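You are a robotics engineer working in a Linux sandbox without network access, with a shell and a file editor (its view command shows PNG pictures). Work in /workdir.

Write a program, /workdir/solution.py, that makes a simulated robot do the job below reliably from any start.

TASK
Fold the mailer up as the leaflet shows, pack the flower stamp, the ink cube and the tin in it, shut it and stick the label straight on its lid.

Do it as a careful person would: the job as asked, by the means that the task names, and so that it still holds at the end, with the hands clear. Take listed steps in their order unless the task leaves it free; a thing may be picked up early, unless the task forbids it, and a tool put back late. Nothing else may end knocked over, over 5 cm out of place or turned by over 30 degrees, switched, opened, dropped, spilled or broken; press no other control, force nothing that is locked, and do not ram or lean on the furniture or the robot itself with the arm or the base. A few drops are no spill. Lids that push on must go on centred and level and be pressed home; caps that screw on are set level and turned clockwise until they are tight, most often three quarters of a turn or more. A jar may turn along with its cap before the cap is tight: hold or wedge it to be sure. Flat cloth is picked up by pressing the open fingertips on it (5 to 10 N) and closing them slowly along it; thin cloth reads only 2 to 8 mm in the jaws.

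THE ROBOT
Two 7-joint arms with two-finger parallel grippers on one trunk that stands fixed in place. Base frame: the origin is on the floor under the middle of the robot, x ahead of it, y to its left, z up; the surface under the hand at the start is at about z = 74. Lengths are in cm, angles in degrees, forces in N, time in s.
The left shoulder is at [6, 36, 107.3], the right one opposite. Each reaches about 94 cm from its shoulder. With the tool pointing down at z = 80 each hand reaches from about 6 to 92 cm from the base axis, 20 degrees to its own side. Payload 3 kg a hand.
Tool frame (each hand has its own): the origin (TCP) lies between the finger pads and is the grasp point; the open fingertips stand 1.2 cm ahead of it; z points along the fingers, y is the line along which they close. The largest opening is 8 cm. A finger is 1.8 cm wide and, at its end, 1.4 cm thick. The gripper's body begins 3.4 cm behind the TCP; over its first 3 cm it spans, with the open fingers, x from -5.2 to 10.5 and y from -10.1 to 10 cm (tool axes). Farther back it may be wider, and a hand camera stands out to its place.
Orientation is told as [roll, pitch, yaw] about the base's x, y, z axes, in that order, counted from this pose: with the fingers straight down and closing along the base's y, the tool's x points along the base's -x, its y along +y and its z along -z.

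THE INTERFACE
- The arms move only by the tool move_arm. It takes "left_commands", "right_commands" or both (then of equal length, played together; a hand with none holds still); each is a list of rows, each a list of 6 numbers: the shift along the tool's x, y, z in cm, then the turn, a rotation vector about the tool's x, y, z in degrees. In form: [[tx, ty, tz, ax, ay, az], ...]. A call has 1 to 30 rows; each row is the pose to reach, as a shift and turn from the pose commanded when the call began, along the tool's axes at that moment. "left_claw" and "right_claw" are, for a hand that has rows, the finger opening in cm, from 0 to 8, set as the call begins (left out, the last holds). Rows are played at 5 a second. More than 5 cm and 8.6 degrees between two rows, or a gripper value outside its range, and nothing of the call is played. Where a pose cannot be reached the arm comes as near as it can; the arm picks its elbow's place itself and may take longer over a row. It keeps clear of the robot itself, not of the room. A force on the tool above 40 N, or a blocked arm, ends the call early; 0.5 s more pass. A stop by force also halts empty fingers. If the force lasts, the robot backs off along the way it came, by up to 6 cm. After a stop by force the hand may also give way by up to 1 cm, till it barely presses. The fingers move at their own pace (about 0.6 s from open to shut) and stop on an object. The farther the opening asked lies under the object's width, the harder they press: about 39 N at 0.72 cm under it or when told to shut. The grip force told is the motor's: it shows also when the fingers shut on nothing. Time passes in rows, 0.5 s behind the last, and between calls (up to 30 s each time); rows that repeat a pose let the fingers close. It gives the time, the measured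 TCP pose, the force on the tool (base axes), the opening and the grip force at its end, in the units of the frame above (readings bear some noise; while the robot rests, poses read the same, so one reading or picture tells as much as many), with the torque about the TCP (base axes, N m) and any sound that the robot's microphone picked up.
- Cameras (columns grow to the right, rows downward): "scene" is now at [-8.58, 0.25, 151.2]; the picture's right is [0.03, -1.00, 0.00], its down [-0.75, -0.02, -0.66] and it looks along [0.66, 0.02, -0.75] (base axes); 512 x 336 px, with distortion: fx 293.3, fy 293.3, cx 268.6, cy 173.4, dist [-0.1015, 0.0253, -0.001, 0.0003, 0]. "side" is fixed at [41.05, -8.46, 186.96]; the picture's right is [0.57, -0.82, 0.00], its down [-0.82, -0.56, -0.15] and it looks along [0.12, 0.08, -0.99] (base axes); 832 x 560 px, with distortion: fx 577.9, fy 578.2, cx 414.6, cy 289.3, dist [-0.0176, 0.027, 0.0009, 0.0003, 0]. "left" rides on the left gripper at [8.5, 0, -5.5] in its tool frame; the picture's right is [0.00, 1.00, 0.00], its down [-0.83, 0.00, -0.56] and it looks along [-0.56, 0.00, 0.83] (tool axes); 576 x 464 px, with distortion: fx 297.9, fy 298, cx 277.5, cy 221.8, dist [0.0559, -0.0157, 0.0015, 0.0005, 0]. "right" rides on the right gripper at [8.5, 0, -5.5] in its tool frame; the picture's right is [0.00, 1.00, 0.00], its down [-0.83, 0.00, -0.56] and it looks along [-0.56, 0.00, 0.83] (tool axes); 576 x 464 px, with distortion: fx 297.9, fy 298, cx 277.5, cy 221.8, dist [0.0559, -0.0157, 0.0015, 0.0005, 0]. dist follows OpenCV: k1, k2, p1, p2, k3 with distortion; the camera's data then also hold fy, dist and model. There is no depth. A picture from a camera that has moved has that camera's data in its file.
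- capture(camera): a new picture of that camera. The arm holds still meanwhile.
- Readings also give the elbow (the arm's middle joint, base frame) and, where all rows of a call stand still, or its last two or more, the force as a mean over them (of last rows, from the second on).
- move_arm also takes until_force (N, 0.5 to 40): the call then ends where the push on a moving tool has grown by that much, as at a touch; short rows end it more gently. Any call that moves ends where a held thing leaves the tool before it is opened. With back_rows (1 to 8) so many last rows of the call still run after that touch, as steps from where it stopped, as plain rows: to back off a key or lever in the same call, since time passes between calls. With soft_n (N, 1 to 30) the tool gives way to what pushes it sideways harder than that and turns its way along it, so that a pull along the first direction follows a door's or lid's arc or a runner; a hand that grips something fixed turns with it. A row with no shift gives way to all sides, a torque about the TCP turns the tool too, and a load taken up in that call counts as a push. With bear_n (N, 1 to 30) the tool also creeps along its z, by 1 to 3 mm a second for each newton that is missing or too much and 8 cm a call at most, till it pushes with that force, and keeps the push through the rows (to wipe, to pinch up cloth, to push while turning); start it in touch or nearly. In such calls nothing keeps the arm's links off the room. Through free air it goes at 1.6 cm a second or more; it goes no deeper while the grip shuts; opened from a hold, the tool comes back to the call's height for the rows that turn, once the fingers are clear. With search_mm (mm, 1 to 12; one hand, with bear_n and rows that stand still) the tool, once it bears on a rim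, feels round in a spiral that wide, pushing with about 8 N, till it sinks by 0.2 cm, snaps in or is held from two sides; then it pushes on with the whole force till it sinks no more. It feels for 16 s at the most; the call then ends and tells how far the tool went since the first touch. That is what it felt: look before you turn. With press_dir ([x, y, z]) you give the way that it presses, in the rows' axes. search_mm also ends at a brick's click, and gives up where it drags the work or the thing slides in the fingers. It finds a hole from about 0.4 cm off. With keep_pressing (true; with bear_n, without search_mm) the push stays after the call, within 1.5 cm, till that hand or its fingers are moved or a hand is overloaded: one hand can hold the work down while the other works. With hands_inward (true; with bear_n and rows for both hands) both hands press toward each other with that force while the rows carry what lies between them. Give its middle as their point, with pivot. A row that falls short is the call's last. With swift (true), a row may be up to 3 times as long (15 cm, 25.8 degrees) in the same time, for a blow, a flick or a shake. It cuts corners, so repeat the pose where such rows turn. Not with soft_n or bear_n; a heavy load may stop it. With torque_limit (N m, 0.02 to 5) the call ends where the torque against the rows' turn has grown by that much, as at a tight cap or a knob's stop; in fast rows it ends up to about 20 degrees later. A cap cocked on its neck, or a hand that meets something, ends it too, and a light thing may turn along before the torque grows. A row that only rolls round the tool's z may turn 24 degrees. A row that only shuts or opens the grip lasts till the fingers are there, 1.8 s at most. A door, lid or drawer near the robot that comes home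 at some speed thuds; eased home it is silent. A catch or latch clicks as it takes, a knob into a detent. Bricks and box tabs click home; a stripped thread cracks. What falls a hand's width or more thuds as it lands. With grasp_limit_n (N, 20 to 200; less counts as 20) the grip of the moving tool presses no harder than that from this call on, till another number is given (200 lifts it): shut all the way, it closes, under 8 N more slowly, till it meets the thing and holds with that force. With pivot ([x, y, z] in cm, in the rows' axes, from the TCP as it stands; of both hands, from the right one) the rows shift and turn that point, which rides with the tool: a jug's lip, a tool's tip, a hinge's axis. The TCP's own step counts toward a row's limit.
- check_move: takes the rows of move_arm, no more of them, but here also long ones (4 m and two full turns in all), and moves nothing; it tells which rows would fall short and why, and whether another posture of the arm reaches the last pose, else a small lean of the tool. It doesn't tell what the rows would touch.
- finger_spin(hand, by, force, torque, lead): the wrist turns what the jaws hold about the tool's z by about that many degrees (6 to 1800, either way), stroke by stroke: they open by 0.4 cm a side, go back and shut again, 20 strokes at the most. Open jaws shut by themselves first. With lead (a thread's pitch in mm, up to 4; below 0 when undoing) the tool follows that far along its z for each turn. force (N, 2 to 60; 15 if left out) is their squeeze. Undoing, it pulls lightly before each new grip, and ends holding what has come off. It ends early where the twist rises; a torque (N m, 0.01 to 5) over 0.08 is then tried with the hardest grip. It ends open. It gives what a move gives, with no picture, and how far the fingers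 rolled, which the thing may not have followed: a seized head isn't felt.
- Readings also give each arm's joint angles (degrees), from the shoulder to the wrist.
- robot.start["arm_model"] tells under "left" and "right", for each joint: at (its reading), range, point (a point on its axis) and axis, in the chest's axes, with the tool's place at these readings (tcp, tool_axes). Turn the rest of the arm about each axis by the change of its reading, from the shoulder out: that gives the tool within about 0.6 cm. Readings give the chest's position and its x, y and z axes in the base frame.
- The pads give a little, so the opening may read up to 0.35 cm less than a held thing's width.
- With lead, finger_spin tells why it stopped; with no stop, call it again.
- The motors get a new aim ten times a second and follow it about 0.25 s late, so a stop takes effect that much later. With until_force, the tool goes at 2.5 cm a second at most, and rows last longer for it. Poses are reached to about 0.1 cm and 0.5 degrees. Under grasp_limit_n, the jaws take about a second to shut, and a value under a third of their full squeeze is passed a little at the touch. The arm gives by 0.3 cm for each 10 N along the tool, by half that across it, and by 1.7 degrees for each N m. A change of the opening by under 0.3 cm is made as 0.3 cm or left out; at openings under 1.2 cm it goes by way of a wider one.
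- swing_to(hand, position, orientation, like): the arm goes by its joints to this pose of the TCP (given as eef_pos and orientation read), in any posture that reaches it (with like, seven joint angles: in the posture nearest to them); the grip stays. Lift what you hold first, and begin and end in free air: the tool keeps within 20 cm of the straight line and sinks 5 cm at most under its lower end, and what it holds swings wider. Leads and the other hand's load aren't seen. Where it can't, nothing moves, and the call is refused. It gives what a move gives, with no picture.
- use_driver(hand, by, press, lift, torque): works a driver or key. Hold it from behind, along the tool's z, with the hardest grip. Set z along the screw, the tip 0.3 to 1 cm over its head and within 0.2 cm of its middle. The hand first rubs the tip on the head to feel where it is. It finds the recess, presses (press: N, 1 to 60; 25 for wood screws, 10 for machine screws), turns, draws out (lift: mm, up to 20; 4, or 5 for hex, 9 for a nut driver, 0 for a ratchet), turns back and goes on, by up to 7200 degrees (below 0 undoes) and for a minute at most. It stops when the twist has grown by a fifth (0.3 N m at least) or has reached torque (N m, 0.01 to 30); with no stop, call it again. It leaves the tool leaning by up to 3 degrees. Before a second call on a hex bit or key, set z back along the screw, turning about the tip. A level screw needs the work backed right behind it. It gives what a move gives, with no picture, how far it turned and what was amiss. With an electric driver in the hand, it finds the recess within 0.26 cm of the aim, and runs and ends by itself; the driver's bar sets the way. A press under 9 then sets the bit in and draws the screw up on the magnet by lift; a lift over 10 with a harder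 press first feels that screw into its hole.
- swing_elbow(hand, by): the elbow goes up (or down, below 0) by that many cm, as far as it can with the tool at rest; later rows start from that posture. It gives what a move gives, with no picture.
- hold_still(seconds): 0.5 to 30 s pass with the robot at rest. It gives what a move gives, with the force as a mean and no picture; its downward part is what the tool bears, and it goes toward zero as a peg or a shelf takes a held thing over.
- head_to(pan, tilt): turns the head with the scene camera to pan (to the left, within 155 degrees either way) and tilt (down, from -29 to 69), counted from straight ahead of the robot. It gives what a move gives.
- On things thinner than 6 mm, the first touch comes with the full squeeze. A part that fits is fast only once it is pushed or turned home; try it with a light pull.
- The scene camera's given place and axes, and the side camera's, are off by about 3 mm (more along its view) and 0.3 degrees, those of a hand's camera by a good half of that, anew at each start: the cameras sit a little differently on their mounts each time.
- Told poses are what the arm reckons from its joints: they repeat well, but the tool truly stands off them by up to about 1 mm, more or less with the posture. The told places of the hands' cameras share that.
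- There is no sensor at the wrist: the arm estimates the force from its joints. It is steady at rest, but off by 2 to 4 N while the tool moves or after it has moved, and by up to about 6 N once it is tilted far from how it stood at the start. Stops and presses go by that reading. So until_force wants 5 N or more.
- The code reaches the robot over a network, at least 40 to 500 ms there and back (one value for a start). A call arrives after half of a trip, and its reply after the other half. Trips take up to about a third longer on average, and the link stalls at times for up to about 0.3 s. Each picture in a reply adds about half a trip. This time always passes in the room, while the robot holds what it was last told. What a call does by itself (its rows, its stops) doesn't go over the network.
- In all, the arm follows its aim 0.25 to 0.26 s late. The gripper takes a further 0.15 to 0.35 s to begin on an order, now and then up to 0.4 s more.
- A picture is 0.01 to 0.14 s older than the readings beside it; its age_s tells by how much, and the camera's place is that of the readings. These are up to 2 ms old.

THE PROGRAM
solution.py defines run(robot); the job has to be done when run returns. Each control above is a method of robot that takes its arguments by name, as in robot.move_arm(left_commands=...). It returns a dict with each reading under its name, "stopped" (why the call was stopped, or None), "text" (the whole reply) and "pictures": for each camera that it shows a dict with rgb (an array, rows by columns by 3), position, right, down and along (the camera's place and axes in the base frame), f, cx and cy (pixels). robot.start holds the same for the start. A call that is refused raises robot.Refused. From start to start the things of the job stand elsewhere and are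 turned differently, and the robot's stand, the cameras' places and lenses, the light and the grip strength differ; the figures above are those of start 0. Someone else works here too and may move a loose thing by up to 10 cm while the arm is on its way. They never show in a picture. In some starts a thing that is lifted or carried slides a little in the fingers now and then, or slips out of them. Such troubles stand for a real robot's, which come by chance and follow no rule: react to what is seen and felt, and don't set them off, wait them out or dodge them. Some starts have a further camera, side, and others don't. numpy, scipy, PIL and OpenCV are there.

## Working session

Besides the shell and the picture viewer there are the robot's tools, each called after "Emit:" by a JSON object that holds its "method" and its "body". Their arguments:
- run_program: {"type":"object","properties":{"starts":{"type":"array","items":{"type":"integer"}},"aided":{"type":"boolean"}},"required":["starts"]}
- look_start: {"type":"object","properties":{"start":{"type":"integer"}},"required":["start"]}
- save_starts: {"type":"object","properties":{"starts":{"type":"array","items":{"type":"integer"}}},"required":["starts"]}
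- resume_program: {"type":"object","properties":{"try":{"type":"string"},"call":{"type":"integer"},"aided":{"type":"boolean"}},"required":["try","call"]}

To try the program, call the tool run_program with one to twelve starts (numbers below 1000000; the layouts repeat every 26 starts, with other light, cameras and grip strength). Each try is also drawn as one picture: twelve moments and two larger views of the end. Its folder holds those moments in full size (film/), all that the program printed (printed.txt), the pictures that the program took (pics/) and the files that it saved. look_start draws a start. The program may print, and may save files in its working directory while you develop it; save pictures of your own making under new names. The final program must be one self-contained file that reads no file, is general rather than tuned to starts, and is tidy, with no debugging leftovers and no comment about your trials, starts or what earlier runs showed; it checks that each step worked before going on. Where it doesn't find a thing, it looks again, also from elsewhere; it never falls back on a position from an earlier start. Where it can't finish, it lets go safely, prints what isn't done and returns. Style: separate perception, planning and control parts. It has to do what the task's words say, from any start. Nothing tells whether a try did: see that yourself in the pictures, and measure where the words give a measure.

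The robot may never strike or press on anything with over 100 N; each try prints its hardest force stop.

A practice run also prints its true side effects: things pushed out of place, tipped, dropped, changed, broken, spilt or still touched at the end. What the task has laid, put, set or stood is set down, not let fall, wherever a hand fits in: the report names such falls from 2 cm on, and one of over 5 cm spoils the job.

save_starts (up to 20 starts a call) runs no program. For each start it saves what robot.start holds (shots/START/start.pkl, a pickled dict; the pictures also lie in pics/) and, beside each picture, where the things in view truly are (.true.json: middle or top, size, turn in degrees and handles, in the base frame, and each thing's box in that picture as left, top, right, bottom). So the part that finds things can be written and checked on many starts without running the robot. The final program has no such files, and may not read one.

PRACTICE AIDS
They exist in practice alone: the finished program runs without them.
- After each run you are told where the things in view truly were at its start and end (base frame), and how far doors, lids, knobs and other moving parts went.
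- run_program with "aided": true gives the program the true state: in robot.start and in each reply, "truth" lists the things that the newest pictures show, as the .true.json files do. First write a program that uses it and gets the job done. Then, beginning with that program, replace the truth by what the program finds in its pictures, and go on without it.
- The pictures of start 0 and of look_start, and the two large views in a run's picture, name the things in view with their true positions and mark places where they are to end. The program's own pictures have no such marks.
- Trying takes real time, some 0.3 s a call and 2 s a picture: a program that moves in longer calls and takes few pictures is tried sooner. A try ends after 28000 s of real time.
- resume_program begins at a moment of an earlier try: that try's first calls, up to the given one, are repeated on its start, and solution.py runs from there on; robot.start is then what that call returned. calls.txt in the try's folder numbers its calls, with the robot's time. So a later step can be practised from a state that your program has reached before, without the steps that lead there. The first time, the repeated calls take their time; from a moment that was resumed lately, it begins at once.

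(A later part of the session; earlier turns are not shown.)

Emit:
{"method": "run_program", "body": {"starts": [182,184,187,188,190,194,195,198,202,203,205,206], "aided": true}}

```text
start 182: the program ran to its end; ended at 983 s after 449 calls; force stops 1, the hardest at 40 N; side effects: none; picture: runs/076_start182/film.png
truly, at the start (base frame, cm): mailer middle [57.5, -1.6, 74.1], turned -125.0 degrees; flower stamp middle [47.2, 45.4, 75.8], turned 29.0 degrees; mailer inside top [57.8, -1.8, 74.2], turned -125.0 degrees; ink cube middle [50.7, 37.8, 75.8], turned 19.0 degrees; tin middle [54.1, 30.3, 75.7], turned 25.0 degrees; label middle [63.3, -33.8, 81.5], turned -69.0 degrees; project board middle [50.7, 37.8, 74.4], turned 25.0 degrees; mailer right outer wall middle [50.8, -11.2, 74.1], turned to -0.0 degrees (shut 90.0, open 0.0); mailer right wall top middle [48.9, -14.0, 74.1], turned to 0.0 degrees (shut 90.0, open 0.0); mailer right inner wall middle [47.1, -16.7, 74.1], turned to 0.0 degrees (shut 90.0, open 0.0); mailer right back ear middle [58.5, -15.6, 74.1], turned to 0.0 degrees (shut 90.0, open 0.0); mailer right front ear middle [44.0, -5.6, 74.1], turned to -0.0 degrees (shut 90.0, open 0.0); mailer back wall middle [64.9, -6.7, 74.1], turned to -0.0 degrees (shut 90.0, open 0.0); mailer front wall middle [50.2, 3.5, 74.1], turned to 0.0 degrees (shut 90.0, open 0.0); mailer right lid wing middle [66.5, -20.1, 74.1], turned to 0.0 degrees (shut 90.0, open 0.0); mailer lid middle [72.1, -11.8, 74.1], turned to 0.0 degrees (shut 90.0, open 0.0)
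truly, at the end (base frame, cm): mailer middle [46.6, 3.9, 74.1], turned -88.0 degrees; flower stamp middle [44.5, 1.6, 75.1], turned 95.0 degrees; mailer inside top [47.0, 3.9, 74.2], turned -88.0 degrees; ink cube middle [44.3, 6.9, 75.1], turned 92.0 degrees; tin middle [48.9, 4.8, 75.0], turned 68.0 degrees; label middle [46.9, 1.8, 80.2], turned -88.0 degrees; mailer lid middle [46.7, 3.9, 80.1], turned to 91.5 degrees (shut 90.0, open 0.0); mailer right wall top middle [46.9, -4.5, 80.3], turned to 89.2 degrees (shut 90.0, open 0.0); mailer right lid wing middle [46.8, -3.5, 77.8], turned to 98.8 degrees (shut 90.0, open 0.0); mailer back wall middle [52.4, 4.0, 77.2], turned to 90.6 degrees (shut 90.0, open 0.0); mailer left wall top middle [46.4, 12.2, 80.3], turned to 84.6 degrees (shut 90.0, open 0.0); mailer right inner wall middle [46.8, -4.2, 77.3], turned to 90.1 degrees (shut 90.0, open 0.0); mailer right outer wall middle [46.9, -4.7, 77.2], turned to 89.6 degrees (shut 90.0, open 0.0); mailer right back ear middle [50.1, -4.4, 77.0], turned to 89.5 degrees (shut 90.0, open 0.0); mailer tuck flap middle [41.0, 3.7, 77.1], turned to 88.1 degrees (shut 90.0, open 0.0); mailer front wall middle [40.8, 3.7, 77.2], turned to 89.8 degrees (shut 90.0, open 0.0)
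truly, parts that move: mailer right outer wall turns from 90 (shut) to 0 (open) degrees: -0 at the start, -3.5 to 90.5 on the way, 89.6 at the end; mailer right wall top turns from 90 (shut) to 0 (open) degrees: 0 at the start, -3.4 to 91.1 on the way, 89.2 at the end; mailer right inner wall turns from 90 (shut) to 0 (open) degrees: 0 at the start, 0 to 141.9 on the way, 90.1 at the end; mailer right back ear turns from 90 (shut) to 0 (open) degrees: 0 at the start, -10.5 to 157.7 on the way, 89.5 at the end; mailer right front ear turns from 90 (shut) to 0 (open) degrees: -0 at the start, -9.2 to 158.7 on the way, 89.5 at the end; mailer back wall turns from 90 (shut) to 0 (open) degrees: -0 at the start, -0 to 145.6 on the way, 90.6 at the end; mailer front wall turns from 90 (shut) to 0 (open) degrees: 0 at the start, 0 to 145.3 on the way, 89.8 at the end; mailer right lid wing turns from 90 (shut) to 0 (open) degrees: 0 at the start, -1.3 to 168.8 on the way, 98.8 at the end

start 184: the program ran to its end; ended at 628 s after 291 calls; force stops 0; side effects: none; picture: runs/076_start184/film.png
truly, at the start (base frame, cm): mailer middle [51.3, 3.3, 74.1], turned -80.0 degrees; flower stamp middle [45.3, 31.3, 75.8], turned 120.0 degrees; mailer inside top [51.7, 3.4, 74.2], turned -80.0 degrees; ink cube middle [52.7, 35.0, 75.8], turned 110.0 degrees; tin middle [60.1, 38.7, 75.7], turned 116.0 degrees; label middle [61.3, -33.6, 81.5], turned -73.0 degrees; project board middle [52.7, 35.0, 74.4], turned 116.0 degrees; mailer right wall top middle [53.8, -11.5, 74.1], turned to 0.0 degrees (shut 90.0, open 0.0); mailer right inner wall middle [54.4, -14.7, 74.1], turned to 0.0 degrees (shut 90.0, open 0.0); mailer right outer wall middle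 [53.3, -8.2, 74.1], turned to -0.0 degrees (shut 90.0, open 0.0); mailer right back ear middle [61.8, -6.0, 74.1], turned to 0.0 degrees (shut 90.0, open 0.0); mailer left inner wall middle [48.2, 21.4, 74.1], turned to 0.0 degrees (shut 90.0, open 0.0); mailer right front ear middle [44.5, -8.9, 74.1], turned to -0.0 degrees (shut 90.0, open 0.0); mailer left wall top middle [48.8, 18.1, 74.1], turned to 0.0 degrees (shut 90.0, open 0.0); mailer right lid wing middle [70.7, -3.6, 74.1], turned to 0.0 degrees (shut 90.0, open 0.0); mailer back wall middle [60.1, 4.8, 74.1], turned to -0.0 degrees (shut 90.0, open 0.0)
truly, at the end (base frame, cm): mailer middle [46.0, 4.6, 74.1], turned -88.0 degrees; flower stamp middle [43.5, 2.5, 75.1], turned 94.0 degrees; mailer inside top [46.4, 4.6, 74.2], turned -88.0 degrees; ink cube middle [54.9, 37.1, 75.8], turned 111.0 degrees; tin middle [60.2, 38.7, 75.7], turned 117.0 degrees; label middle [61.3, -33.6, 81.5], turned -73.0 degrees; project board middle [52.7, 35.0, 74.4], turned 117.0 degrees; mailer right lid wing middle [52.5, -5.2, 86.2], turned to -1.1 degrees (shut 90.0, open 0.0); mailer left lid wing middle [51.6, 14.9, 86.2], turned to 1.1 degrees (shut 90.0, open 0.0); mailer right wall top middle [46.3, -3.8, 80.3], turned to 87.6 degrees (shut 90.0, open 0.0); mailer left back ear middle [48.9, 13.1, 77.1], turned to 89.5 degrees (shut 90.0, open 0.0); mailer left wall top middle [45.6, 13.0, 80.3], turned to 89.1 degrees (shut 90.0, open 0.0); label feeder middle [65.5, -32.4, 77.7], turned -73.0 degrees; mailer left outer wall middle [45.6, 13.2, 77.2], turned to 89.6 degrees (shut 90.0, open 0.0); mailer right outer wall middle [46.3, -4.0, 77.2], turned to 89.6 degrees (shut 90.0, open 0.0); mailer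 left inner wall middle [45.6, 12.7, 77.3], turned to 90.3 degrees (shut 90.0, open 0.0)
truly, parts that move: mailer right wall top turns from 90 (shut) to 0 (open) degrees: 0 at the start, -3.4 to 88.7 on the way, 87.6 at the end; mailer right inner wall turns from 90 (shut) to 0 (open) degrees: 0 at the start, 0 to 142.5 on the way, 91.7 at the end; mailer right outer wall turns from 90 (shut) to 0 (open) degrees: -0 at the start, -2.6 to 90.5 on the way, 89.6 at the end; mailer right back ear turns from 90 (shut) to 0 (open) degrees: 0 at the start, -10 to 157.6 on the way, 89.5 at the end; mailer left inner wall turns from 90 (shut) to 0 (open) degrees: 0 at the start, 0 to 133.4 on the way, 90.3 at the end; mailer right front ear turns from 90 (shut) to 0 (open) degrees: -0 at the start, -12.7 to 157.6 on the way, 89.5 at the end; mailer left wall top turns from 90 (shut) to 0 (open) degrees: 0 at the start, -3.4 to 91.4 on the way, 89.1 at the end; mailer right lid wing turns from 90 (shut) to 0 (open) degrees: 0 at the start, -1.1 to 0.1 on the way, -1.1 at the end

start 187: the program ran to its end; ended at 962 s after 405 calls; force stops 0; side effects: none; picture: runs/076_start187/film.png
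truly, at the start (base frame, cm): mailer middle [54.8, -21.4, 74.1], turned -13.0 degrees; flower stamp middle [63.0, 15.7, 75.8], turned -111.0 degrees; mailer inside top [54.9, -21.0, 74.2], turned -13.0 degrees; ink cube middle [55.4, 19.2, 75.8], turned -121.0 degrees; tin middle [47.9, 22.7, 75.7], turned -115.0 degrees; label middle [59.8, -49.3, 81.5], turned -66.0 degrees; mailer front wall middle [52.7, -30.1, 74.1], turned to 0.0 degrees (shut 90.0, open 0.0); mailer right front ear middle [63.4, -32.5, 74.1], turned to -0.0 degrees (shut 90.0, open 0.0); label feeder middle [63.8, -47.6, 77.7], turned -66.0 degrees; mailer left front ear middle [42.1, -27.5, 74.1], turned to -0.0 degrees (shut 90.0, open 0.0); project board middle [55.4, 19.2, 74.4], turned -115.0 degrees; mailer right outer wall middle [66.2, -24.1, 74.1], turned to -0.0 degrees (shut 90.0, open 0.0); mailer right wall top middle [69.4, -24.9, 74.1], turned to 0.0 degrees (shut 90.0, open 0.0); mailer left outer wall middle [43.4, -18.8, 74.1], turned to -0.0 degrees (shut 90.0, open 0.0); mailer tuck flap middle [60.8, 4.2, 74.1], turned to -0.0 degrees (shut 90.0, open 0.0); mailer right inner wall middle [72.6, -25.6, 74.1], turned to 0.0 degrees (shut 90.0, open 0.0)
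truly, at the end (base frame, cm): mailer middle [47.2, -0.3, 74.1], turned -91.0 degrees; flower stamp middle [44.5, -2.5, 75.1], turned -89.0 degrees; mailer inside top [47.6, -0.3, 74.2], turned -91.0 degrees; ink cube middle [44.7, 2.7, 75.1], turned -90.0 degrees; tin middle [48.9, 0.5, 75.0], turned -76.0 degrees; label middle [47.8, -2.0, 80.2], turned -91.0 degrees; mailer lid middle [47.2, -0.3, 80.1], turned to 91.5 degrees (shut 90.0, open 0.0); mailer right wall top middle [47.1, -8.7, 80.3], turned to 85.6 degrees (shut 90.0, open 0.0); mailer right lid wing middle [47.1, -7.7, 77.8], turned to 98.9 degrees (shut 90.0, open 0.0); mailer back wall middle [53.0, -0.3, 77.2], turned to 90.6 degrees (shut 90.0, open 0.0); mailer left wall top middle [47.3, 8.1, 80.3], turned to 86.5 degrees (shut 90.0, open 0.0); mailer right inner wall middle [47.1, -8.4, 77.3], turned to 93.7 degrees (shut 90.0, open 0.0); mailer right outer wall middle [47.1, -8.9, 77.2], turned to 89.6 degrees (shut 90.0, open 0.0); mailer right back ear middle [50.3, -8.7, 77.0], turned to 89.5 degrees (shut 90.0, open 0.0); mailer tuck flap middle [41.5, -0.2, 77.1], turned to 88.1 degrees (shut 90.0, open 0.0); mailer front wall middle [41.3, -0.2, 77.2], turned to 89.6 degrees (shut 90.0, open 0.0)
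truly, parts that move: mailer front wall turns from 90 (shut) to 0 (open) degrees: 0 at the start, 0 to 146.4 on the way, 89.6 at the end; mailer right front ear turns from 90 (shut) to 0 (open) degrees: -0 at the start, -11.3 to 162.1 on the way, 89.5 at the end; mailer left front ear turns from 90 (shut) to 0 (open) degrees: -0 at the start, -11.3 to 154.4 on the way, 89.5 at the end; mailer right outer wall turns from 90 (shut) to 0 (open) degrees: -0 at the start, -2.5 to 90.5 on the way, 89.6 at the end; mailer right wall top turns from 90 (shut) to 0 (open) degrees: 0 at the start, -3.6 to 89.4 on the way, 85.6 at the end; mailer left outer wall turns from 90 (shut) to 0 (open) degrees: -0 at the start, -1.1 to 90.4 on the way, 89.6 at the end; mailer tuck flap turns from 90 (shut) to 0 (open) degrees: -0 at the start, -0 to 112.9 on the way, 88.1 at the end; mailer right inner wall turns from 90 (shut) to 0 (open) degrees: 0 at the start, 0 to 142 on the way, 93.7 at the end

start 188: the program ran to its end; ended at 1028 s after 454 calls; force stops 0; side effects: none; picture: runs/076_start188/film.png
truly, at the start (base frame, cm): mailer middle [49.6, 0.4, 74.1], turned -91.0 degrees; flower stamp middle [62.3, 33.1, 75.8], turned -138.0 degrees; mailer inside top [50.0, 0.3, 74.2], turned -91.0 degrees; ink cube middle [57.2, 39.7, 75.8], turned -148.0 degrees; tin middle [52.1, 46.2, 75.7], turned -142.0 degrees; label middle [63.3, -27.2, 81.5], turned -63.0 degrees; project board middle [57.2, 39.7, 74.4], turned -142.0 degrees; mailer right outer wall middle [49.4, -11.3, 74.1], turned to -0.0 degrees (shut 90.0, open 0.0); mailer right wall top middle [49.4, -14.7, 74.1], turned to 0.0 degrees (shut 90.0, open 0.0); mailer left inner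 wall middle [49.9, 18.7, 74.1], turned to 0.0 degrees (shut 90.0, open 0.0); mailer right inner wall middle [49.3, -18.0, 74.1], turned to 0.0 degrees (shut 90.0, open 0.0); mailer right back ear middle [58.3, -10.7, 74.1], turned to 0.0 degrees (shut 90.0, open 0.0); mailer right front ear middle [40.7, -10.4, 74.1], turned to -0.0 degrees (shut 90.0, open 0.0); mailer left wall top middle [49.9, 15.4, 74.1], turned to 0.0 degrees (shut 90.0, open 0.0); mailer back wall middle [58.6, 0.2, 74.1], turned to -0.0 degrees (shut 90.0, open 0.0); label feeder middle [67.1, -25.3, 77.7], turned -63.0 degrees
truly, at the end (base frame, cm): mailer middle [47.4, 11.2, 74.1], turned -92.0 degrees; flower stamp middle [45.3, 9.1, 75.1], turned -90.0 degrees; mailer inside top [47.8, 11.2, 74.2], turned -92.0 degrees; ink cube middle [45.5, 14.3, 75.1], turned -92.0 degrees; tin middle [49.7, 12.0, 75.0], turned -102.0 degrees; label middle [47.3, 9.1, 80.2], turned -91.0 degrees; mailer lid middle [47.4, 11.2, 80.1], turned to 91.5 degrees (shut 90.0, open 0.0); mailer right wall top middle [47.1, 2.8, 80.3], turned to 88.3 degrees (shut 90.0, open 0.0); mailer right lid wing middle [47.1, 3.8, 77.8], turned to 98.6 degrees (shut 90.0, open 0.0); mailer back wall middle [53.2, 11.0, 77.2], turned to 90.6 degrees (shut 90.0, open 0.0); mailer left wall top middle [47.6, 19.6, 80.3], turned to 86.3 degrees (shut 90.0, open 0.0); mailer right inner wall middle [47.1, 3.1, 77.3], turned to 91.1 degrees (shut 90.0, open 0.0); mailer right outer wall middle [47.1, 2.6, 77.2], turned to 89.6 degrees (shut 90.0, open 0.0); mailer tuck flap middle [41.7, 11.4, 77.1], turned to 88.1 degrees (shut 90.0, open 0.0); mailer front wall middle [41.5, 11.4, 77.2], turned to 89.8 degrees (shut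 90.0, open 0.0); mailer right front ear middle [43.9, 2.9, 77.1], turned to 89.5 degrees (shut 90.0, open 0.0)
truly, parts that move: mailer right outer wall turns from 90 (shut) to 0 (open) degrees: -0 at the start, -3.6 to 90.5 on the way, 89.6 at the end; mailer right wall top turns from 90 (shut) to 0 (open) degrees: 0 at the start, -3.5 to 91.9 on the way, 88.3 at the end; mailer left inner wall turns from 90 (shut) to 0 (open) degrees: 0 at the start, 0 to 136.7 on the way, 93 at the end; mailer right inner wall turns from 90 (shut) to 0 (open) degrees: 0 at the start, 0 to 141.6 on the way, 91.1 at the end; mailer right back ear turns from 90 (shut) to 0 (open) degrees: 0 at the start, -10.4 to 157.8 on the way, 89.5 at the end; mailer right front ear turns from 90 (shut) to 0 (open) degrees: -0 at the start, -12.4 to 159.1 on the way, 89.5 at the end; mailer left wall top turns from 90 (shut) to 0 (open) degrees: 0 at the start, -3.4 to 89.7 on the way, 86.3 at the end; mailer back wall turns from 90 (shut) to 0 (open) degrees: -0 at the start, -0 to 145.5 on the way, 90.6 at the end

start 190: the program ran to its end; ended at 881 s after 408 calls; force stops 0; side effects: none; picture: runs/076_start190/film.png
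truly, at the start (base frame, cm): mailer middle [49.5, -3.4, 74.1], turned -72.0 degrees; flower stamp middle [41.0, 23.3, 75.8], turned 99.0 degrees; mailer inside top [49.8, -3.3, 74.2], turned -72.0 degrees; ink cube middle [49.3, 24.0, 75.8], turned 89.0 degrees; tin middle [57.6, 24.8, 75.7], turned 95.0 degrees; label middle [58.1, -37.4, 81.5], turned -94.0 degrees; project board middle [49.3, 24.0, 74.4], turned 95.0 degrees; mailer left inner wall middle [43.9, 14.0, 74.1], turned to 0.0 degrees (shut 90.0, open 0.0); mailer left wall top middle [44.9, 10.9, 74.1], turned to 0.0 degrees (shut 90.0, open 0.0); mailer right inner wall middle [55.1, -20.8, 74.1], turned to 0.0 degrees (shut 90.0, open 0.0); mailer left back ear middle [54.5, 9.7, 74.1], turned to 0.0 degrees (shut 90.0, open 0.0); mailer right wall top middle [54.1, -17.7, 74.1], turned to 0.0 degrees (shut 90.0, open 0.0); mailer left outer wall middle [45.9, 7.7, 74.1], turned to -0.0 degrees (shut 90.0, open 0.0); mailer right outer wall middle [53.0, -14.5, 74.1], turned to -0.0 degrees (shut 90.0, open 0.0); mailer right back ear middle [61.2, -11.1, 74.1], turned to 0.0 degrees (shut 90.0, open 0.0); label feeder middle [62.4, -37.7, 77.7], turned -94.0 degrees
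truly, at the end (base frame, cm): mailer middle [47.2, 2.2, 74.1], turned -92.0 degrees; flower stamp middle [44.8, 0.1, 75.1], turned 88.0 degrees; mailer inside top [47.6, 2.2, 74.2], turned -92.0 degrees; ink cube middle [45.4, 5.5, 75.1], turned 86.0 degrees; tin middle [49.3, 2.9, 75.0], turned 132.0 degrees; label middle [47.7, 0.2, 80.2], turned -92.0 degrees; mailer lid middle [47.2, 2.2, 80.1], turned to 91.5 degrees (shut 90.0, open 0.0); mailer right wall top middle [46.9, -6.1, 80.3], turned to 85.6 degrees (shut 90.0, open 0.0); mailer right lid wing middle [46.9, -5.1, 77.8], turned to 99.3 degrees (shut 90.0, open 0.0); mailer back wall middle [53.0, 2.0, 77.2], turned to 90.6 degrees (shut 90.0, open 0.0); mailer left wall top middle [47.5, 10.6, 80.3], turned to 84.9 degrees (shut 90.0, open 0.0); mailer right inner wall middle [46.9, -5.9, 77.3], turned to 93.7 degrees (shut 90.0, open 0.0); mailer right outer wall middle [46.9, -6.4, 77.2], turned to 89.6 degrees (shut 90.0, open 0.0); mailer right back ear middle [50.1, -6.2, 77.0], turned to 89.5 degrees (shut 90.0, open 0.0); mailer tuck flap middle [41.5, 2.4, 77.1], turned to 88.1 degrees (shut 90.0, open 0.0); mailer front wall middle [41.3, 2.4, 77.2], turned to 89.6 degrees (shut 90.0, open 0.0)
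truly, parts that move: mailer left inner wall turns from 90 (shut) to 0 (open) degrees: 0 at the start, 0 to 135.1 on the way, 94.3 at the end; mailer left wall top turns from 90 (shut) to 0 (open) degrees: 0 at the start, -3.4 to 88.2 on the way, 84.9 at the end; mailer right inner wall turns from 90 (shut) to 0 (open) degrees: 0 at the start, 0 to 141.4 on the way, 93.7 at the end; mailer left back ear turns from 90 (shut) to 0 (open) degrees: 0 at the start, -7 to 154 on the way, 89.5 at the end; mailer right wall top turns from 90 (shut) to 0 (open) degrees: 0 at the start, -3.5 to 89.1 on the way, 85.6 at the end; mailer left outer wall turns from 90 (shut) to 0 (open) degrees: -0 at the start, -0.8 to 90.4 on the way, 89.6 at the end; mailer right outer wall turns from 90 (shut) to 0 (open) degrees: -0 at the start, -2.4 to 90.5 on the way, 89.6 at the end; mailer right back ear turns from 90 (shut) to 0 (open) degrees: 0 at the start, -6.9 to 160.7 on the way, 89.5 at the end

start 194: the program ran to its end; ended at 1095 s after 462 calls; force stops 1, the hardest at 40 N; side effects: none; picture: runs/076_start194/film.png
truly, at the start (base frame, cm): mailer middle [49.5, 3.7, 74.1], turned 138.0 degrees; flower stamp middle [53.2, 31.7, 75.8], turned 64.0 degrees; mailer inside top [49.2, 3.4, 74.2], turned 138.0 degrees; ink cube middle [60.3, 27.5, 75.8], turned 54.0 degrees; tin middle [67.5, 23.3, 75.7], turned 60.0 degrees; label middle [53.0, -34.8, 81.5], turned -59.0 degrees; mailer right front ear middle [47.1, 17.5, 74.1], turned to -0.0 degrees (shut 90.0, open 0.0); project board middle [60.3, 27.5, 74.4], turned 60.0 degrees; mailer right wall top middle [38.3, 13.6, 74.1], turned to 0.0 degrees (shut 90.0, open 0.0); mailer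 right inner wall middle [35.8, 15.8, 74.1], turned to 0.0 degrees (shut 90.0, open 0.0); label feeder middle [56.7, -32.6, 77.7], turned -59.0 degrees; mailer right outer wall middle [40.7, 11.4, 74.1], turned to -0.0 degrees (shut 90.0, open 0.0); mailer front wall middle [55.4, 10.3, 74.1], turned to 0.0 degrees (shut 90.0, open 0.0); mailer left inner wall middle [63.2, -8.5, 74.1], turned to 0.0 degrees (shut 90.0, open 0.0); mailer left back ear middle [51.8, -10.2, 74.1], turned to 0.0 degrees (shut 90.0, open 0.0); mailer left wall top middle [60.7, -6.3, 74.1], turned to 0.0 degrees (shut 90.0, open 0.0)
truly, at the end (base frame, cm): mailer middle [44.8, 8.7, 74.1], turned -93.0 degrees; mailer inside top [45.2, 8.7, 74.2], turned -93.0 degrees; tin middle [46.4, 9.5, 75.0], turned 97.0 degrees; label middle [45.2, 6.6, 80.2], turned -94.0 degrees; mailer lid middle [44.8, 8.7, 80.1], turned to 91.4 degrees (shut 90.0, open 0.0); mailer right wall top middle [44.4, 0.3, 80.3], turned to 87.0 degrees (shut 90.0, open 0.0); mailer right lid wing middle [44.4, 1.3, 77.8], turned to 99.1 degrees (shut 90.0, open 0.0); mailer back wall middle [50.6, 8.4, 77.2], turned to 90.6 degrees (shut 90.0, open 0.0); mailer left wall top middle [45.2, 17.0, 80.3], turned to 86.8 degrees (shut 90.0, open 0.0); mailer right inner wall middle [44.4, 0.6, 77.3], turned to 92.3 degrees (shut 90.0, open 0.0); mailer right outer wall middle [44.3, 0.1, 77.2], turned to 89.6 degrees (shut 90.0, open 0.0); mailer right back ear middle [47.6, 0.2, 77.0], turned to 89.5 degrees (shut 90.0, open 0.0); mailer tuck flap middle [39.1, 8.9, 77.1], turned to 88.1 degrees (shut 90.0, open 0.0); mailer front wall middle [38.9, 9.0, 77.2], turned to 89.7 degrees (shut 90.0, open 0.0); mailer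 right front ear middle [41.1, 0.5, 77.1], turned to 89.5 degrees (shut 90.0, open 0.0); mailer left lid wing middle [45.1, 16.1, 77.8], turned to 98.7 degrees (shut 90.0, open 0.0)
truly, parts that move: mailer right front ear turns from 90 (shut) to 0 (open) degrees: -0 at the start, -12.7 to 162.1 on the way, 89.5 at the end; mailer right wall top turns from 90 (shut) to 0 (open) degrees: 0 at the start, -3.4 to 90.4 on the way, 87 at the end; mailer right inner wall turns from 90 (shut) to 0 (open) degrees: 0 at the start, 0 to 142.2 on the way, 92.3 at the end; mailer right outer wall turns from 90 (shut) to 0 (open) degrees: -0 at the start, -4.3 to 90.5 on the way, 89.6 at the end; mailer front wall turns from 90 (shut) to 0 (open) degrees: 0 at the start, 0 to 147 on the way, 89.7 at the end; mailer left inner wall turns from 90 (shut) to 0 (open) degrees: 0 at the start, 0 to 139.7 on the way, 92.5 at the end; mailer left back ear turns from 90 (shut) to 0 (open) degrees: 0 at the start, -14.4 to 149.4 on the way, 89.5 at the end; mailer left wall top turns from 90 (shut) to 0 (open) degrees: 0 at the start, -3.5 to 90.4 on the way, 86.8 at the end

start 195: the program ran to its end; ended at 1052 s after 420 calls; force stops 0; side effects: none; picture: runs/076_start195/film.png
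truly, at the start (base frame, cm): mailer middle [44.7, 11.9, 74.1], turned -105.0 degrees; flower stamp middle [37.9, 44.6, 75.8], turned 81.0 degrees; mailer inside top [45.1, 11.8, 74.2], turned -105.0 degrees; ink cube middle [46.0, 42.7, 75.8], turned 71.0 degrees; tin middle [54.0, 40.8, 75.7], turned 77.0 degrees; label middle [54.0, -21.4, 81.5], turned -111.0 degrees; mailer right back ear middle [50.3, -0.9, 74.1], turned to 0.0 degrees (shut 90.0, open 0.0); project board middle [46.0, 42.7, 74.4], turned 77.0 degrees; mailer right wall top middle [40.8, -2.6, 74.1], turned to 0.0 degrees (shut 90.0, open 0.0); mailer right outer wall middle [41.7, 0.7, 74.1], turned to -0.0 degrees (shut 90.0, open 0.0); mailer right inner wall middle [39.9, -5.7, 74.1], turned to 0.0 degrees (shut 90.0, open 0.0); mailer right lid wing middle [59.4, -2.5, 74.1], turned to 0.0 degrees (shut 90.0, open 0.0); mailer back wall middle [53.4, 9.6, 74.1], turned to -0.0 degrees (shut 90.0, open 0.0); label feeder middle [58.1, -22.9, 77.7], turned -111.0 degrees; mailer right front ear middle [33.4, 3.7, 74.1], turned to -0.0 degrees (shut 90.0, open 0.0); mailer lid middle [61.9, 7.3, 74.1], turned to 0.0 degrees (shut 90.0, open 0.0)
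truly, at the end (base frame, cm): mailer middle [50.1, 17.2, 74.1], turned -89.0 degrees; flower stamp middle [47.8, 15.1, 75.1], turned 94.0 degrees; mailer inside top [50.5, 17.2, 74.2], turned -89.0 degrees; ink cube middle [47.5, 20.4, 75.1], turned 93.0 degrees; tin middle [52.0, 18.4, 75.0], turned -72.0 degrees; label middle [50.8, 15.4, 80.2], turned -88.0 degrees; mailer lid middle [50.2, 17.2, 80.1], turned to 91.5 degrees (shut 90.0, open 0.0); mailer right wall top middle [50.3, 8.8, 80.3], turned to 83.9 degrees (shut 90.0, open 0.0); mailer right lid wing middle [50.3, 9.8, 77.8], turned to 98.0 degrees (shut 90.0, open 0.0); mailer back wall middle [55.9, 17.3, 77.2], turned to 90.6 degrees (shut 90.0, open 0.0); mailer left wall top middle [49.9, 25.6, 80.3], turned to 84.0 degrees (shut 90.0, open 0.0); mailer right inner wall middle [50.3, 9.1, 77.3], turned to 95.4 degrees (shut 90.0, open 0.0); mailer right outer wall middle [50.3, 8.6, 77.2], turned to 89.6 degrees (shut 90.0, open 0.0); mailer tuck flap middle [44.5, 17.1, 77.1], turned to 88.1 degrees (shut 90.0, open 0.0); mailer front wall middle [44.2, 17.1, 77.2], turned to 89.5 degrees (shut 90.0, open 0.0); mailer left lid wing middle [50.0, 24.6, 77.8], turned to 98.7 degrees (shut 90.0, open 0.0)
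truly, parts that move: mailer right back ear turns from 90 (shut) to 0 (open) degrees: 0 at the start, -8.3 to 156.8 on the way, 89.6 at the end; mailer right wall top turns from 90 (shut) to 0 (open) degrees: 0 at the start, -3.6 to 87.6 on the way, 83.9 at the end; mailer right outer wall turns from 90 (shut) to 0 (open) degrees: -0 at the start, -2.9 to 90.6 on the way, 89.6 at the end; mailer right inner wall turns from 90 (shut) to 0 (open) degrees: 0 at the start, 0 to 143.2 on the way, 95.4 at the end; mailer right lid wing turns from 90 (shut) to 0 (open) degrees: 0 at the start, -1.2 to 167.4 on the way, 98 at the end; mailer back wall turns from 90 (shut) to 0 (open) degrees: -0 at the start, -0 to 144.5 on the way, 90.6 at the end; mailer right front ear turns from 90 (shut) to 0 (open) degrees: -0 at the start, -8.9 to 162.2 on the way, 89.5 at the end; mailer lid turns from 90 (shut) to 0 (open) degrees: 0 at the start, -5.1 to 91.5 on the way, 91.5 at the end

start 198: the program ran to its end; ended at 988 s after 442 calls; force stops 1, the hardest at 40 N; side effects: none; picture: runs/076_start198/film.png
truly, at the start (base frame, cm): mailer middle [41.3, 7.2, 74.1], turned -102.0 degrees; flower stamp middle [45.6, 50.7, 75.8], turned -8.0 degrees; mailer inside top [41.7, 7.2, 74.2], turned -102.0 degrees; ink cube middle [43.8, 42.6, 75.8], turned -18.0 degrees; tin middle [42.0, 34.5, 75.7], turned -12.0 degrees; label middle [45.3, -25.3, 81.5], turned -67.0 degrees; project board middle [43.8, 42.6, 74.4], turned -12.0 degrees; mailer right back ear middle [47.6, -5.3, 74.1], turned to 0.0 degrees (shut 90.0, open 0.0); mailer right lid wing middle [56.8, -6.4, 74.1], turned to 0.0 degrees (shut 90.0, open 0.0); mailer right outer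 wall middle [38.9, -4.2, 74.1], turned to -0.0 degrees (shut 90.0, open 0.0); mailer back wall middle [50.1, 5.4, 74.1], turned to -0.0 degrees (shut 90.0, open 0.0); mailer right wall top middle [38.2, -7.5, 74.1], turned to 0.0 degrees (shut 90.0, open 0.0); mailer right inner wall middle [37.5, -10.7, 74.1], turned to 0.0 degrees (shut 90.0, open 0.0); mailer lid middle [58.7, 3.5, 74.1], turned to 0.0 degrees (shut 90.0, open 0.0); label feeder middle [49.2, -23.7, 77.7], turned -67.0 degrees; mailer right front ear middle [30.4, -1.6, 74.1], turned to -0.0 degrees (shut 90.0, open 0.0)
truly, at the end (base frame, cm): mailer middle [45.8, 17.1, 74.1], turned -91.0 degrees; mailer inside top [46.2, 17.0, 74.2], turned -91.0 degrees; ink cube middle [43.1, 20.1, 75.1], turned 0.0 degrees; tin middle [47.2, 17.6, 75.0], turned 29.0 degrees; label middle [45.9, 14.9, 80.2], turned -91.0 degrees; mailer lid middle [45.9, 17.0, 80.1], turned to 91.5 degrees (shut 90.0, open 0.0); mailer right wall top middle [45.7, 8.7, 80.3], turned to 86.1 degrees (shut 90.0, open 0.0); mailer right lid wing middle [45.7, 9.5, 77.8], turned to 95.6 degrees (shut 90.0, open 0.0); mailer back wall middle [51.6, 17.0, 77.2], turned to 90.6 degrees (shut 90.0, open 0.0); mailer left wall top middle [45.9, 25.4, 80.3], turned to 86.3 degrees (shut 90.0, open 0.0); mailer right inner wall middle [45.7, 9.0, 77.3], turned to 93.2 degrees (shut 90.0, open 0.0); mailer right outer wall middle [45.7, 8.4, 77.2], turned to 89.6 degrees (shut 90.0, open 0.0); mailer right back ear middle [48.9, 8.6, 77.0], turned to 89.5 degrees (shut 90.0, open 0.0); mailer tuck flap middle [40.2, 17.1, 77.1], turned to 88.1 degrees (shut 90.0, open 0.0); mailer front wall middle [40.0, 17.1, 77.2], turned to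 89.6 degrees (shut 90.0, open 0.0); mailer right front ear middle [42.4, 8.7, 77.1], turned to 89.5 degrees (shut 90.0, open 0.0)
truly, parts that move: mailer right back ear turns from 90 (shut) to 0 (open) degrees: 0 at the start, -14 to 151.7 on the way, 89.5 at the end; mailer right lid wing turns from 90 (shut) to 0 (open) degrees: 0 at the start, -0.1 to 164.4 on the way, 95.6 at the end; mailer right outer wall turns from 90 (shut) to 0 (open) degrees: -0 at the start, -3.1 to 90.5 on the way, 89.6 at the end; mailer back wall turns from 90 (shut) to 0 (open) degrees: -0 at the start, -0 to 147.3 on the way, 90.6 at the end; mailer right wall top turns from 90 (shut) to 0 (open) degrees: 0 at the start, -3.4 to 89.3 on the way, 86.1 at the end; mailer right inner wall turns from 90 (shut) to 0 (open) degrees: 0 at the start, 0 to 141.7 on the way, 93.2 at the end; mailer lid turns from 90 (shut) to 0 (open) degrees: 0 at the start, -4 to 91.5 on the way, 91.5 at the end; mailer right front ear turns from 90 (shut) to 0 (open) degrees: -0 at the start, -12.7 to 162.7 on the way, 89.5 at the end

start 202: the program ran to its end; ended at 1035 s after 417 calls; force stops 1, the hardest at 40 N; side effects: none; picture: runs/076_start202/film.png
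truly, at the start (base frame, cm): mailer middle [44.2, -1.1, 74.1], turned -26.0 degrees; flower stamp middle [44.3, 32.6, 75.8], turned 131.0 degrees; mailer inside top [44.4, -0.8, 74.2], turned -26.0 degrees; ink cube middle [50.9, 37.6, 75.8], turned 121.0 degrees; tin middle [57.6, 42.6, 75.7], turned 127.0 degrees; label middle [55.4, -30.2, 81.5], turned -114.0 degrees; mailer right outer wall middle [54.7, -6.3, 74.1], turned to -0.0 degrees (shut 90.0, open 0.0); mailer right wall top middle [57.7, -7.8, 74.1], turned to 0.0 degrees (shut 90.0, open 0.0); mailer right front ear middle [50.1, -13.9, 74.1], turned to -0.0 degrees (shut 90.0, open 0.0); mailer right inner wall middle [60.6, -9.3, 74.1], turned to 0.0 degrees (shut 90.0, open 0.0); project board middle [50.9, 37.6, 74.4], turned 127.0 degrees; mailer right back ear middle [57.9, 1.9, 74.1], turned to 0.0 degrees (shut 90.0, open 0.0); mailer front wall middle [40.2, -9.1, 74.1], turned to 0.0 degrees (shut 90.0, open 0.0); mailer left lid wing middle [43.2, 19.4, 74.1], turned to 0.0 degrees (shut 90.0, open 0.0); mailer back wall middle [48.2, 6.9, 74.1], turned to -0.0 degrees (shut 90.0, open 0.0); mailer tuck flap middle [55.9, 22.4, 74.1], turned to -0.0 degrees (shut 90.0, open 0.0)
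truly, at the end (base frame, cm): mailer middle [47.3, 10.5, 74.1], turned -89.0 degrees; flower stamp middle [44.5, 8.3, 75.1], turned 92.0 degrees; mailer inside top [47.7, 10.5, 74.2], turned -89.0 degrees; ink cube middle [44.5, 13.8, 75.1], turned -179.0 degrees; tin middle [48.7, 11.3, 75.0], turned 169.0 degrees; label middle [47.7, 8.5, 80.2], turned -89.0 degrees; mailer lid middle [47.3, 10.5, 80.1], turned to 91.5 degrees (shut 90.0, open 0.0); mailer right wall top middle [47.4, 2.1, 80.3], turned to 85.6 degrees (shut 90.0, open 0.0); mailer right lid wing middle [47.4, 3.2, 77.8], turned to 99.4 degrees (shut 90.0, open 0.0); mailer back wall middle [53.1, 10.6, 77.2], turned to 90.6 degrees (shut 90.0, open 0.0); mailer left wall top middle [47.2, 18.9, 80.3], turned to 85.2 degrees (shut 90.0, open 0.0); mailer right inner wall middle [47.4, 2.4, 77.3], turned to 93.7 degrees (shut 90.0, open 0.0); mailer right outer wall middle [47.4, 1.9, 77.2], turned to 89.6 degrees (shut 90.0, open 0.0); mailer right back ear middle [50.7, 2.2, 77.0], turned to 89.5 degrees (shut 90.0, open 0.0); mailer tuck flap middle [41.6, 10.4, 77.1], turned to 88.1 degrees (shut 90.0, open 0.0); mailer front wall middle [41.4, 10.4, 77.2], turned to 89.5 degrees (shut 90.0, open 0.0)
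truly, parts that move: mailer right outer wall turns from 90 (shut) to 0 (open) degrees: -0 at the start, -2.2 to 90.7 on the way, 89.6 at the end; mailer right wall top turns from 90 (shut) to 0 (open) degrees: 0 at the start, -3.3 to 89.1 on the way, 85.6 at the end; mailer right front ear turns from 90 (shut) to 0 (open) degrees: -0 at the start, -14.3 to 160.3 on the way, 89.5 at the end; mailer right inner wall turns from 90 (shut) to 0 (open) degrees: 0 at the start, 0 to 141.6 on the way, 93.7 at the end; mailer right back ear turns from 90 (shut) to 0 (open) degrees: 0 at the start, -10.2 to 156.5 on the way, 89.5 at the end; mailer front wall turns from 90 (shut) to 0 (open) degrees: 0 at the start, 0 to 147.8 on the way, 89.5 at the end; mailer left lid wing turns from 90 (shut) to 0 (open) degrees: 0 at the start, 0 to 169.9 on the way, 99.3 at the end; mailer back wall turns from 90 (shut) to 0 (open) degrees: -0 at the start, -0 to 145.4 on the way, 90.6 at the end

start 203: the program ran to its end; ended at 1041 s after 434 calls; force stops 2, the hardest at 40 N; side effects: none; picture: runs/076_start203/film.png
truly, at the start (base frame, cm): mailer middle [49.6, -4.2, 74.1], turned -116.0 degrees; flower stamp middle [71.8, 29.5, 75.8], turned -80.0 degrees; mailer inside top [50.0, -4.4, 74.2], turned -116.0 degrees; ink cube middle [63.6, 28.6, 75.8], turned -90.0 degrees; tin middle [55.3, 27.8, 75.7], turned -84.0 degrees; label middle [55.9, -31.4, 81.5], turned -108.0 degrees; mailer back wall middle [57.6, -8.2, 74.1], turned to -0.0 degrees (shut 90.0, open 0.0); mailer right back ear middle [52.6, -17.9, 74.1], turned to 0.0 degrees (shut 90.0, open 0.0); mailer lid middle [65.5, -12.2, 74.1], turned to 0.0 degrees (shut 90.0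, open 0.0); mailer right lid wing middle [61.2, -21.3, 74.1], turned to 0.0 degrees (shut 90.0, open 0.0); mailer right outer wall middle [44.4, -14.7, 74.1], turned to -0.0 degrees (shut 90.0, open 0.0); label feeder middle [60.0, -32.7, 77.7], turned -108.0 degrees; mailer right wall top middle [42.9, -17.7, 74.1], turned to 0.0 degrees (shut 90.0, open 0.0); mailer tuck flap middle [73.2, -16.0, 74.1], turned to -0.0 degrees (shut 90.0, open 0.0); mailer left back ear middle [62.4, 1.6, 74.1], turned to 0.0 degrees (shut 90.0, open 0.0); mailer left lid wing middle [70.2, -3.2, 74.1], turned to 0.0 degrees (shut 90.0, open 0.0)
truly, at the end (base frame, cm): mailer middle [47.1, 8.8, 74.1], turned -90.0 degrees; flower stamp middle [43.4, 6.7, 75.1], turned -91.0 degrees; mailer inside top [47.5, 8.8, 74.2], turned -90.0 degrees; ink cube middle [44.5, 12.1, 75.1], turned -90.0 degrees; tin middle [49.7, 9.7, 75.0], turned -17.0 degrees; label middle [47.2, 6.4, 80.2], turned -91.0 degrees; mailer lid middle [47.1, 8.8, 80.1], turned to 91.5 degrees (shut 90.0, open 0.0); mailer right wall top middle [47.1, 0.4, 80.3], turned to 85.9 degrees (shut 90.0, open 0.0); mailer right lid wing middle [47.1, 1.4, 77.8], turned to 99.5 degrees (shut 90.0, open 0.0); mailer back wall middle [52.9, 8.8, 77.2], turned to 90.6 degrees (shut 90.0, open 0.0); mailer left wall top middle [47.0, 17.1, 80.3], turned to 86.7 degrees (shut 90.0, open 0.0); mailer right inner wall middle [47.1, 0.7, 77.3], turned to 93.4 degrees (shut 90.0, open 0.0); mailer right outer wall middle [47.1, 0.2, 77.2], turned to 89.6 degrees (shut 90.0, open 0.0); mailer right back ear middle [50.3, 0.4, 77.0], turned to 89.5 degrees (shut 90.0, open 0.0); mailer tuck flap middle [41.4, 8.7, 77.1], turned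 to 88.1 degrees (shut 90.0, open 0.0); mailer front wall middle [41.2, 8.7, 77.2], turned to 89.6 degrees (shut 90.0, open 0.0)
truly, parts that move: mailer back wall turns from 90 (shut) to 0 (open) degrees: -0 at the start, -0 to 145.6 on the way, 90.6 at the end; mailer right back ear turns from 90 (shut) to 0 (open) degrees: 0 at the start, -10.6 to 155.8 on the way, 89.5 at the end; mailer lid turns from 90 (shut) to 0 (open) degrees: 0 at the start, -5 to 91.5 on the way, 91.5 at the end; mailer right lid wing turns from 90 (shut) to 0 (open) degrees: 0 at the start, -0.6 to 170 on the way, 99.5 at the end; mailer right outer wall turns from 90 (shut) to 0 (open) degrees: -0 at the start, -2.3 to 90.5 on the way, 89.6 at the end; mailer right wall top turns from 90 (shut) to 0 (open) degrees: 0 at the start, -3.5 to 89.2 on the way, 85.9 at the end; mailer tuck flap turns from 90 (shut) to 0 (open) degrees: -0 at the start, -0 to 113.7 on the way, 88.1 at the end; mailer left back ear turns from 90 (shut) to 0 (open) degrees: 0 at the start, -10.6 to 148 on the way, 89.5 at the end

start 205: the program ran to its end; ended at 1000 s after 434 calls; force stops 0; side effects: none; picture: runs/076_start205/film.png
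truly, at the start (base frame, cm): mailer middle [40.3, 1.4, 74.1], turned -90.0 degrees; flower stamp middle [45.5, 33.7, 75.8], turned -159.0 degrees; mailer inside top [40.7, 1.4, 74.2], turned -90.0 degrees; ink cube middle [43.1, 41.7, 75.8], turned -169.0 degrees; tin middle [40.7, 49.6, 75.7], turned -163.0 degrees; label middle [48.8, -22.0, 81.5], turned -106.0 degrees; mailer tuck flap middle [66.6, 1.3, 74.1], turned to -0.0 degrees (shut 90.0, open 0.0); mailer lid middle [58.0, 1.3, 74.1], turned to -0.0 degrees (shut 90.0, open 0.0); mailer right lid wing middle [58.2, -8.8, 74.1], turned to 0.0 degrees (shut 90.0, open 0.0); leaflet middle [83.8, 2.8, 87.3], turned -91.0 degrees; mailer left lid wing middle [58.2, 11.4, 74.1], turned to 0.0 degrees (shut 90.0, open 0.0); mailer back wall middle [49.2, 1.3, 74.1], turned to -0.0 degrees (shut 90.0, open 0.0); mailer right back ear middle [49.0, -9.6, 74.1], turned to 0.0 degrees (shut 90.0, open 0.0); mailer left back ear middle [49.1, 12.3, 74.1], turned to 0.0 degrees (shut 90.0, open 0.0); label feeder middle [53.0, -23.1, 77.7], turned -106.0 degrees; project board middle [43.1, 41.7, 74.4], turned -163.0 degrees
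truly, at the end (base frame, cm): mailer middle [44.8, 16.6, 74.1], turned -90.0 degrees; flower stamp middle [42.0, 14.7, 75.1], turned -88.0 degrees; mailer inside top [45.2, 16.6, 74.2], turned -90.0 degrees; ink cube middle [42.0, 19.8, 75.1], turned -89.0 degrees; tin middle [46.4, 17.5, 75.0], turned -123.0 degrees; label middle [44.9, 14.6, 80.2], turned -90.0 degrees; mailer lid middle [44.8, 16.6, 80.1], turned to 91.5 degrees (shut 90.0, open 0.0); mailer right wall top middle [44.8, 8.2, 80.3], turned to 86.8 degrees (shut 90.0, open 0.0); mailer right lid wing middle [44.8, 9.2, 77.8], turned to 98.1 degrees (shut 90.0, open 0.0); mailer back wall middle [50.6, 16.6, 77.2], turned to 90.6 degrees (shut 90.0, open 0.0); mailer left wall top middle [44.8, 25.0, 80.3], turned to 87.7 degrees (shut 90.0, open 0.0); mailer right inner wall middle [44.8, 8.5, 77.3], turned to 92.5 degrees (shut 90.0, open 0.0); mailer right outer wall middle [44.8, 8.0, 77.2], turned to 89.6 degrees (shut 90.0, open 0.0); mailer tuck flap middle [39.1, 16.6, 77.1], turned to 88.1 degrees (shut 90.0, open 0.0); mailer front wall middle [38.9, 16.6, 77.2], turned to 89.6 degrees (shut 90.0, open 0.0); mailer right front ear middle [41.5, 8.3, 77.1], turned to 89.5 degrees (shut 90.0, open 0.0)
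truly, parts that move: mailer tuck flap turns from 90 (shut) to 0 (open) degrees: -0 at the start, -0 to 113 on the way, 88.1 at the end; mailer lid turns from 90 (shut) to 0 (open) degrees: -0 at the start, -4.5 to 91.5 on the way, 91.5 at the end; mailer right lid wing turns from 90 (shut) to 0 (open) degrees: 0 at the start, -0.3 to 167.9 on the way, 98.1 at the end; mailer left lid wing turns from 90 (shut) to 0 (open) degrees: 0 at the start, 0 to 169.6 on the way, 99.1 at the end; mailer back wall turns from 90 (shut) to 0 (open) degrees: -0 at the start, -0 to 146 on the way, 90.6 at the end; mailer right back ear turns from 90 (shut) to 0 (open) degrees: 0 at the start, -11.4 to 156 on the way, 89.5 at the end; mailer left back ear turns from 90 (shut) to 0 (open) degrees: 0 at the start, -11.4 to 150.1 on the way, 89.5 at the end; mailer left inner wall turns from 90 (shut) to 0 (open) degrees: 0 at the start, 0 to 140.6 on the way, 91.5 at the end

start 206: the program ran to its end; ended at 1061 s after 424 calls; force stops 0; side effects: none; picture: runs/076_start206/film.png
truly, at the start (base frame, cm): mailer middle [54.4, -13.2, 74.1], turned -32.0 degrees; flower stamp middle [43.8, 13.9, 75.8], turned -175.0 degrees; mailer inside top [54.6, -12.8, 74.2], turned -32.0 degrees; ink cube middle [43.7, 22.2, 75.8], turned 175.0 degrees; tin middle [43.5, 30.5, 75.7], turned -179.0 degrees; label middle [57.7, -40.4, 81.5], turned -120.0 degrees; mailer right front ear middle [59.0, -26.4, 74.1], turned to -0.0 degrees (shut 90.0, open 0.0); mailer right wall top middle [67.1, -21.2, 74.1], turned to 0.0 degrees (shut 90.0, open 0.0); label feeder middle [61.4, -42.5, 77.7], turned -120.0 degrees; mailer right outer wall middle [64.3, -19.4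, 74.1], turned to -0.0 degrees (shut 90.0, open 0.0); mailer right inner wall middle [69.9, -22.9, 74.1], turned to 0.0 degrees (shut 90.0, open 0.0); mailer front wall middle [49.7, -20.7, 74.1], turned to 0.0 degrees (shut 90.0, open 0.0); mailer right back ear middle [68.4, -11.6, 74.1], turned to 0.0 degrees (shut 90.0, open 0.0); mailer tuck flap middle [68.5, 9.1, 74.1], turned to -0.0 degrees (shut 90.0, open 0.0); mailer left lid wing middle [55.5, 7.4, 74.1], turned to 0.0 degrees (shut 90.0, open 0.0); mailer back wall middle [59.2, -5.6, 74.1], turned to -0.0 degrees (shut 90.0, open 0.0)
truly, at the end (base frame, cm): mailer middle [46.9, 0.1, 74.1], turned -91.0 degrees; flower stamp middle [44.0, -2.0, 75.1], turned -90.0 degrees; mailer inside top [47.3, 0.1, 74.2], turned -91.0 degrees; ink cube middle [44.5, 3.3, 75.1], turned 179.0 degrees; tin middle [48.5, 0.9, 75.0], turned -140.0 degrees; label middle [47.3, -1.6, 80.2], turned -91.0 degrees; mailer lid middle [46.9, 0.1, 80.1], turned to 91.5 degrees (shut 90.0, open 0.0); mailer right wall top middle [46.7, -8.3, 80.3], turned to 84.8 degrees (shut 90.0, open 0.0); mailer right lid wing middle [46.7, -7.3, 77.8], turned to 98.7 degrees (shut 90.0, open 0.0); mailer back wall middle [52.7, 0.0, 77.2], turned to 90.6 degrees (shut 90.0, open 0.0); mailer left wall top middle [47.0, 8.5, 80.3], turned to 85.0 degrees (shut 90.0, open 0.0); mailer right inner wall middle [46.7, -8.0, 77.3], turned to 94.5 degrees (shut 90.0, open 0.0); mailer right outer wall middle [46.7, -8.5, 77.2], turned to 89.6 degrees (shut 90.0, open 0.0); mailer right back ear middle [50.0, -8.3, 77.0], turned to 89.5 degrees (shut 90.0, open 0.0); mailer tuck flap middle [41.2, 0.2, 77.1], turned to 88.1 degrees (shut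 90.0, open 0.0); mailer front wall middle [41.0, 0.2, 77.2], turned to 89.6 degrees (shut 90.0, open 0.0)
truly, parts that move: mailer right front ear turns from 90 (shut) to 0 (open) degrees: -0 at the start, -10.4 to 162.9 on the way, 89.5 at the end; mailer right wall top turns from 90 (shut) to 0 (open) degrees: 0 at the start, -3.6 to 89 on the way, 84.8 at the end; mailer right outer wall turns from 90 (shut) to 0 (open) degrees: -0 at the start, -1 to 90.5 on the way, 89.6 at the end; mailer right inner wall turns from 90 (shut) to 0 (open) degrees: 0 at the start, 0 to 141.4 on the way, 94.5 at the end; mailer front wall turns from 90 (shut) to 0 (open) degrees: 0 at the start, 0 to 145.9 on the way, 89.6 at the end; mailer right back ear turns from 90 (shut) to 0 (open) degrees: 0 at the start, -11.1 to 157 on the way, 89.5 at the end; mailer tuck flap turns from 90 (shut) to 0 (open) degrees: -0 at the start, -0 to 113.7 on the way, 88.1 at the end; mailer left lid wing turns from 90 (shut) to 0 (open) degrees: 0 at the start, 0 to 169.5 on the way, 99.2 at the end
```

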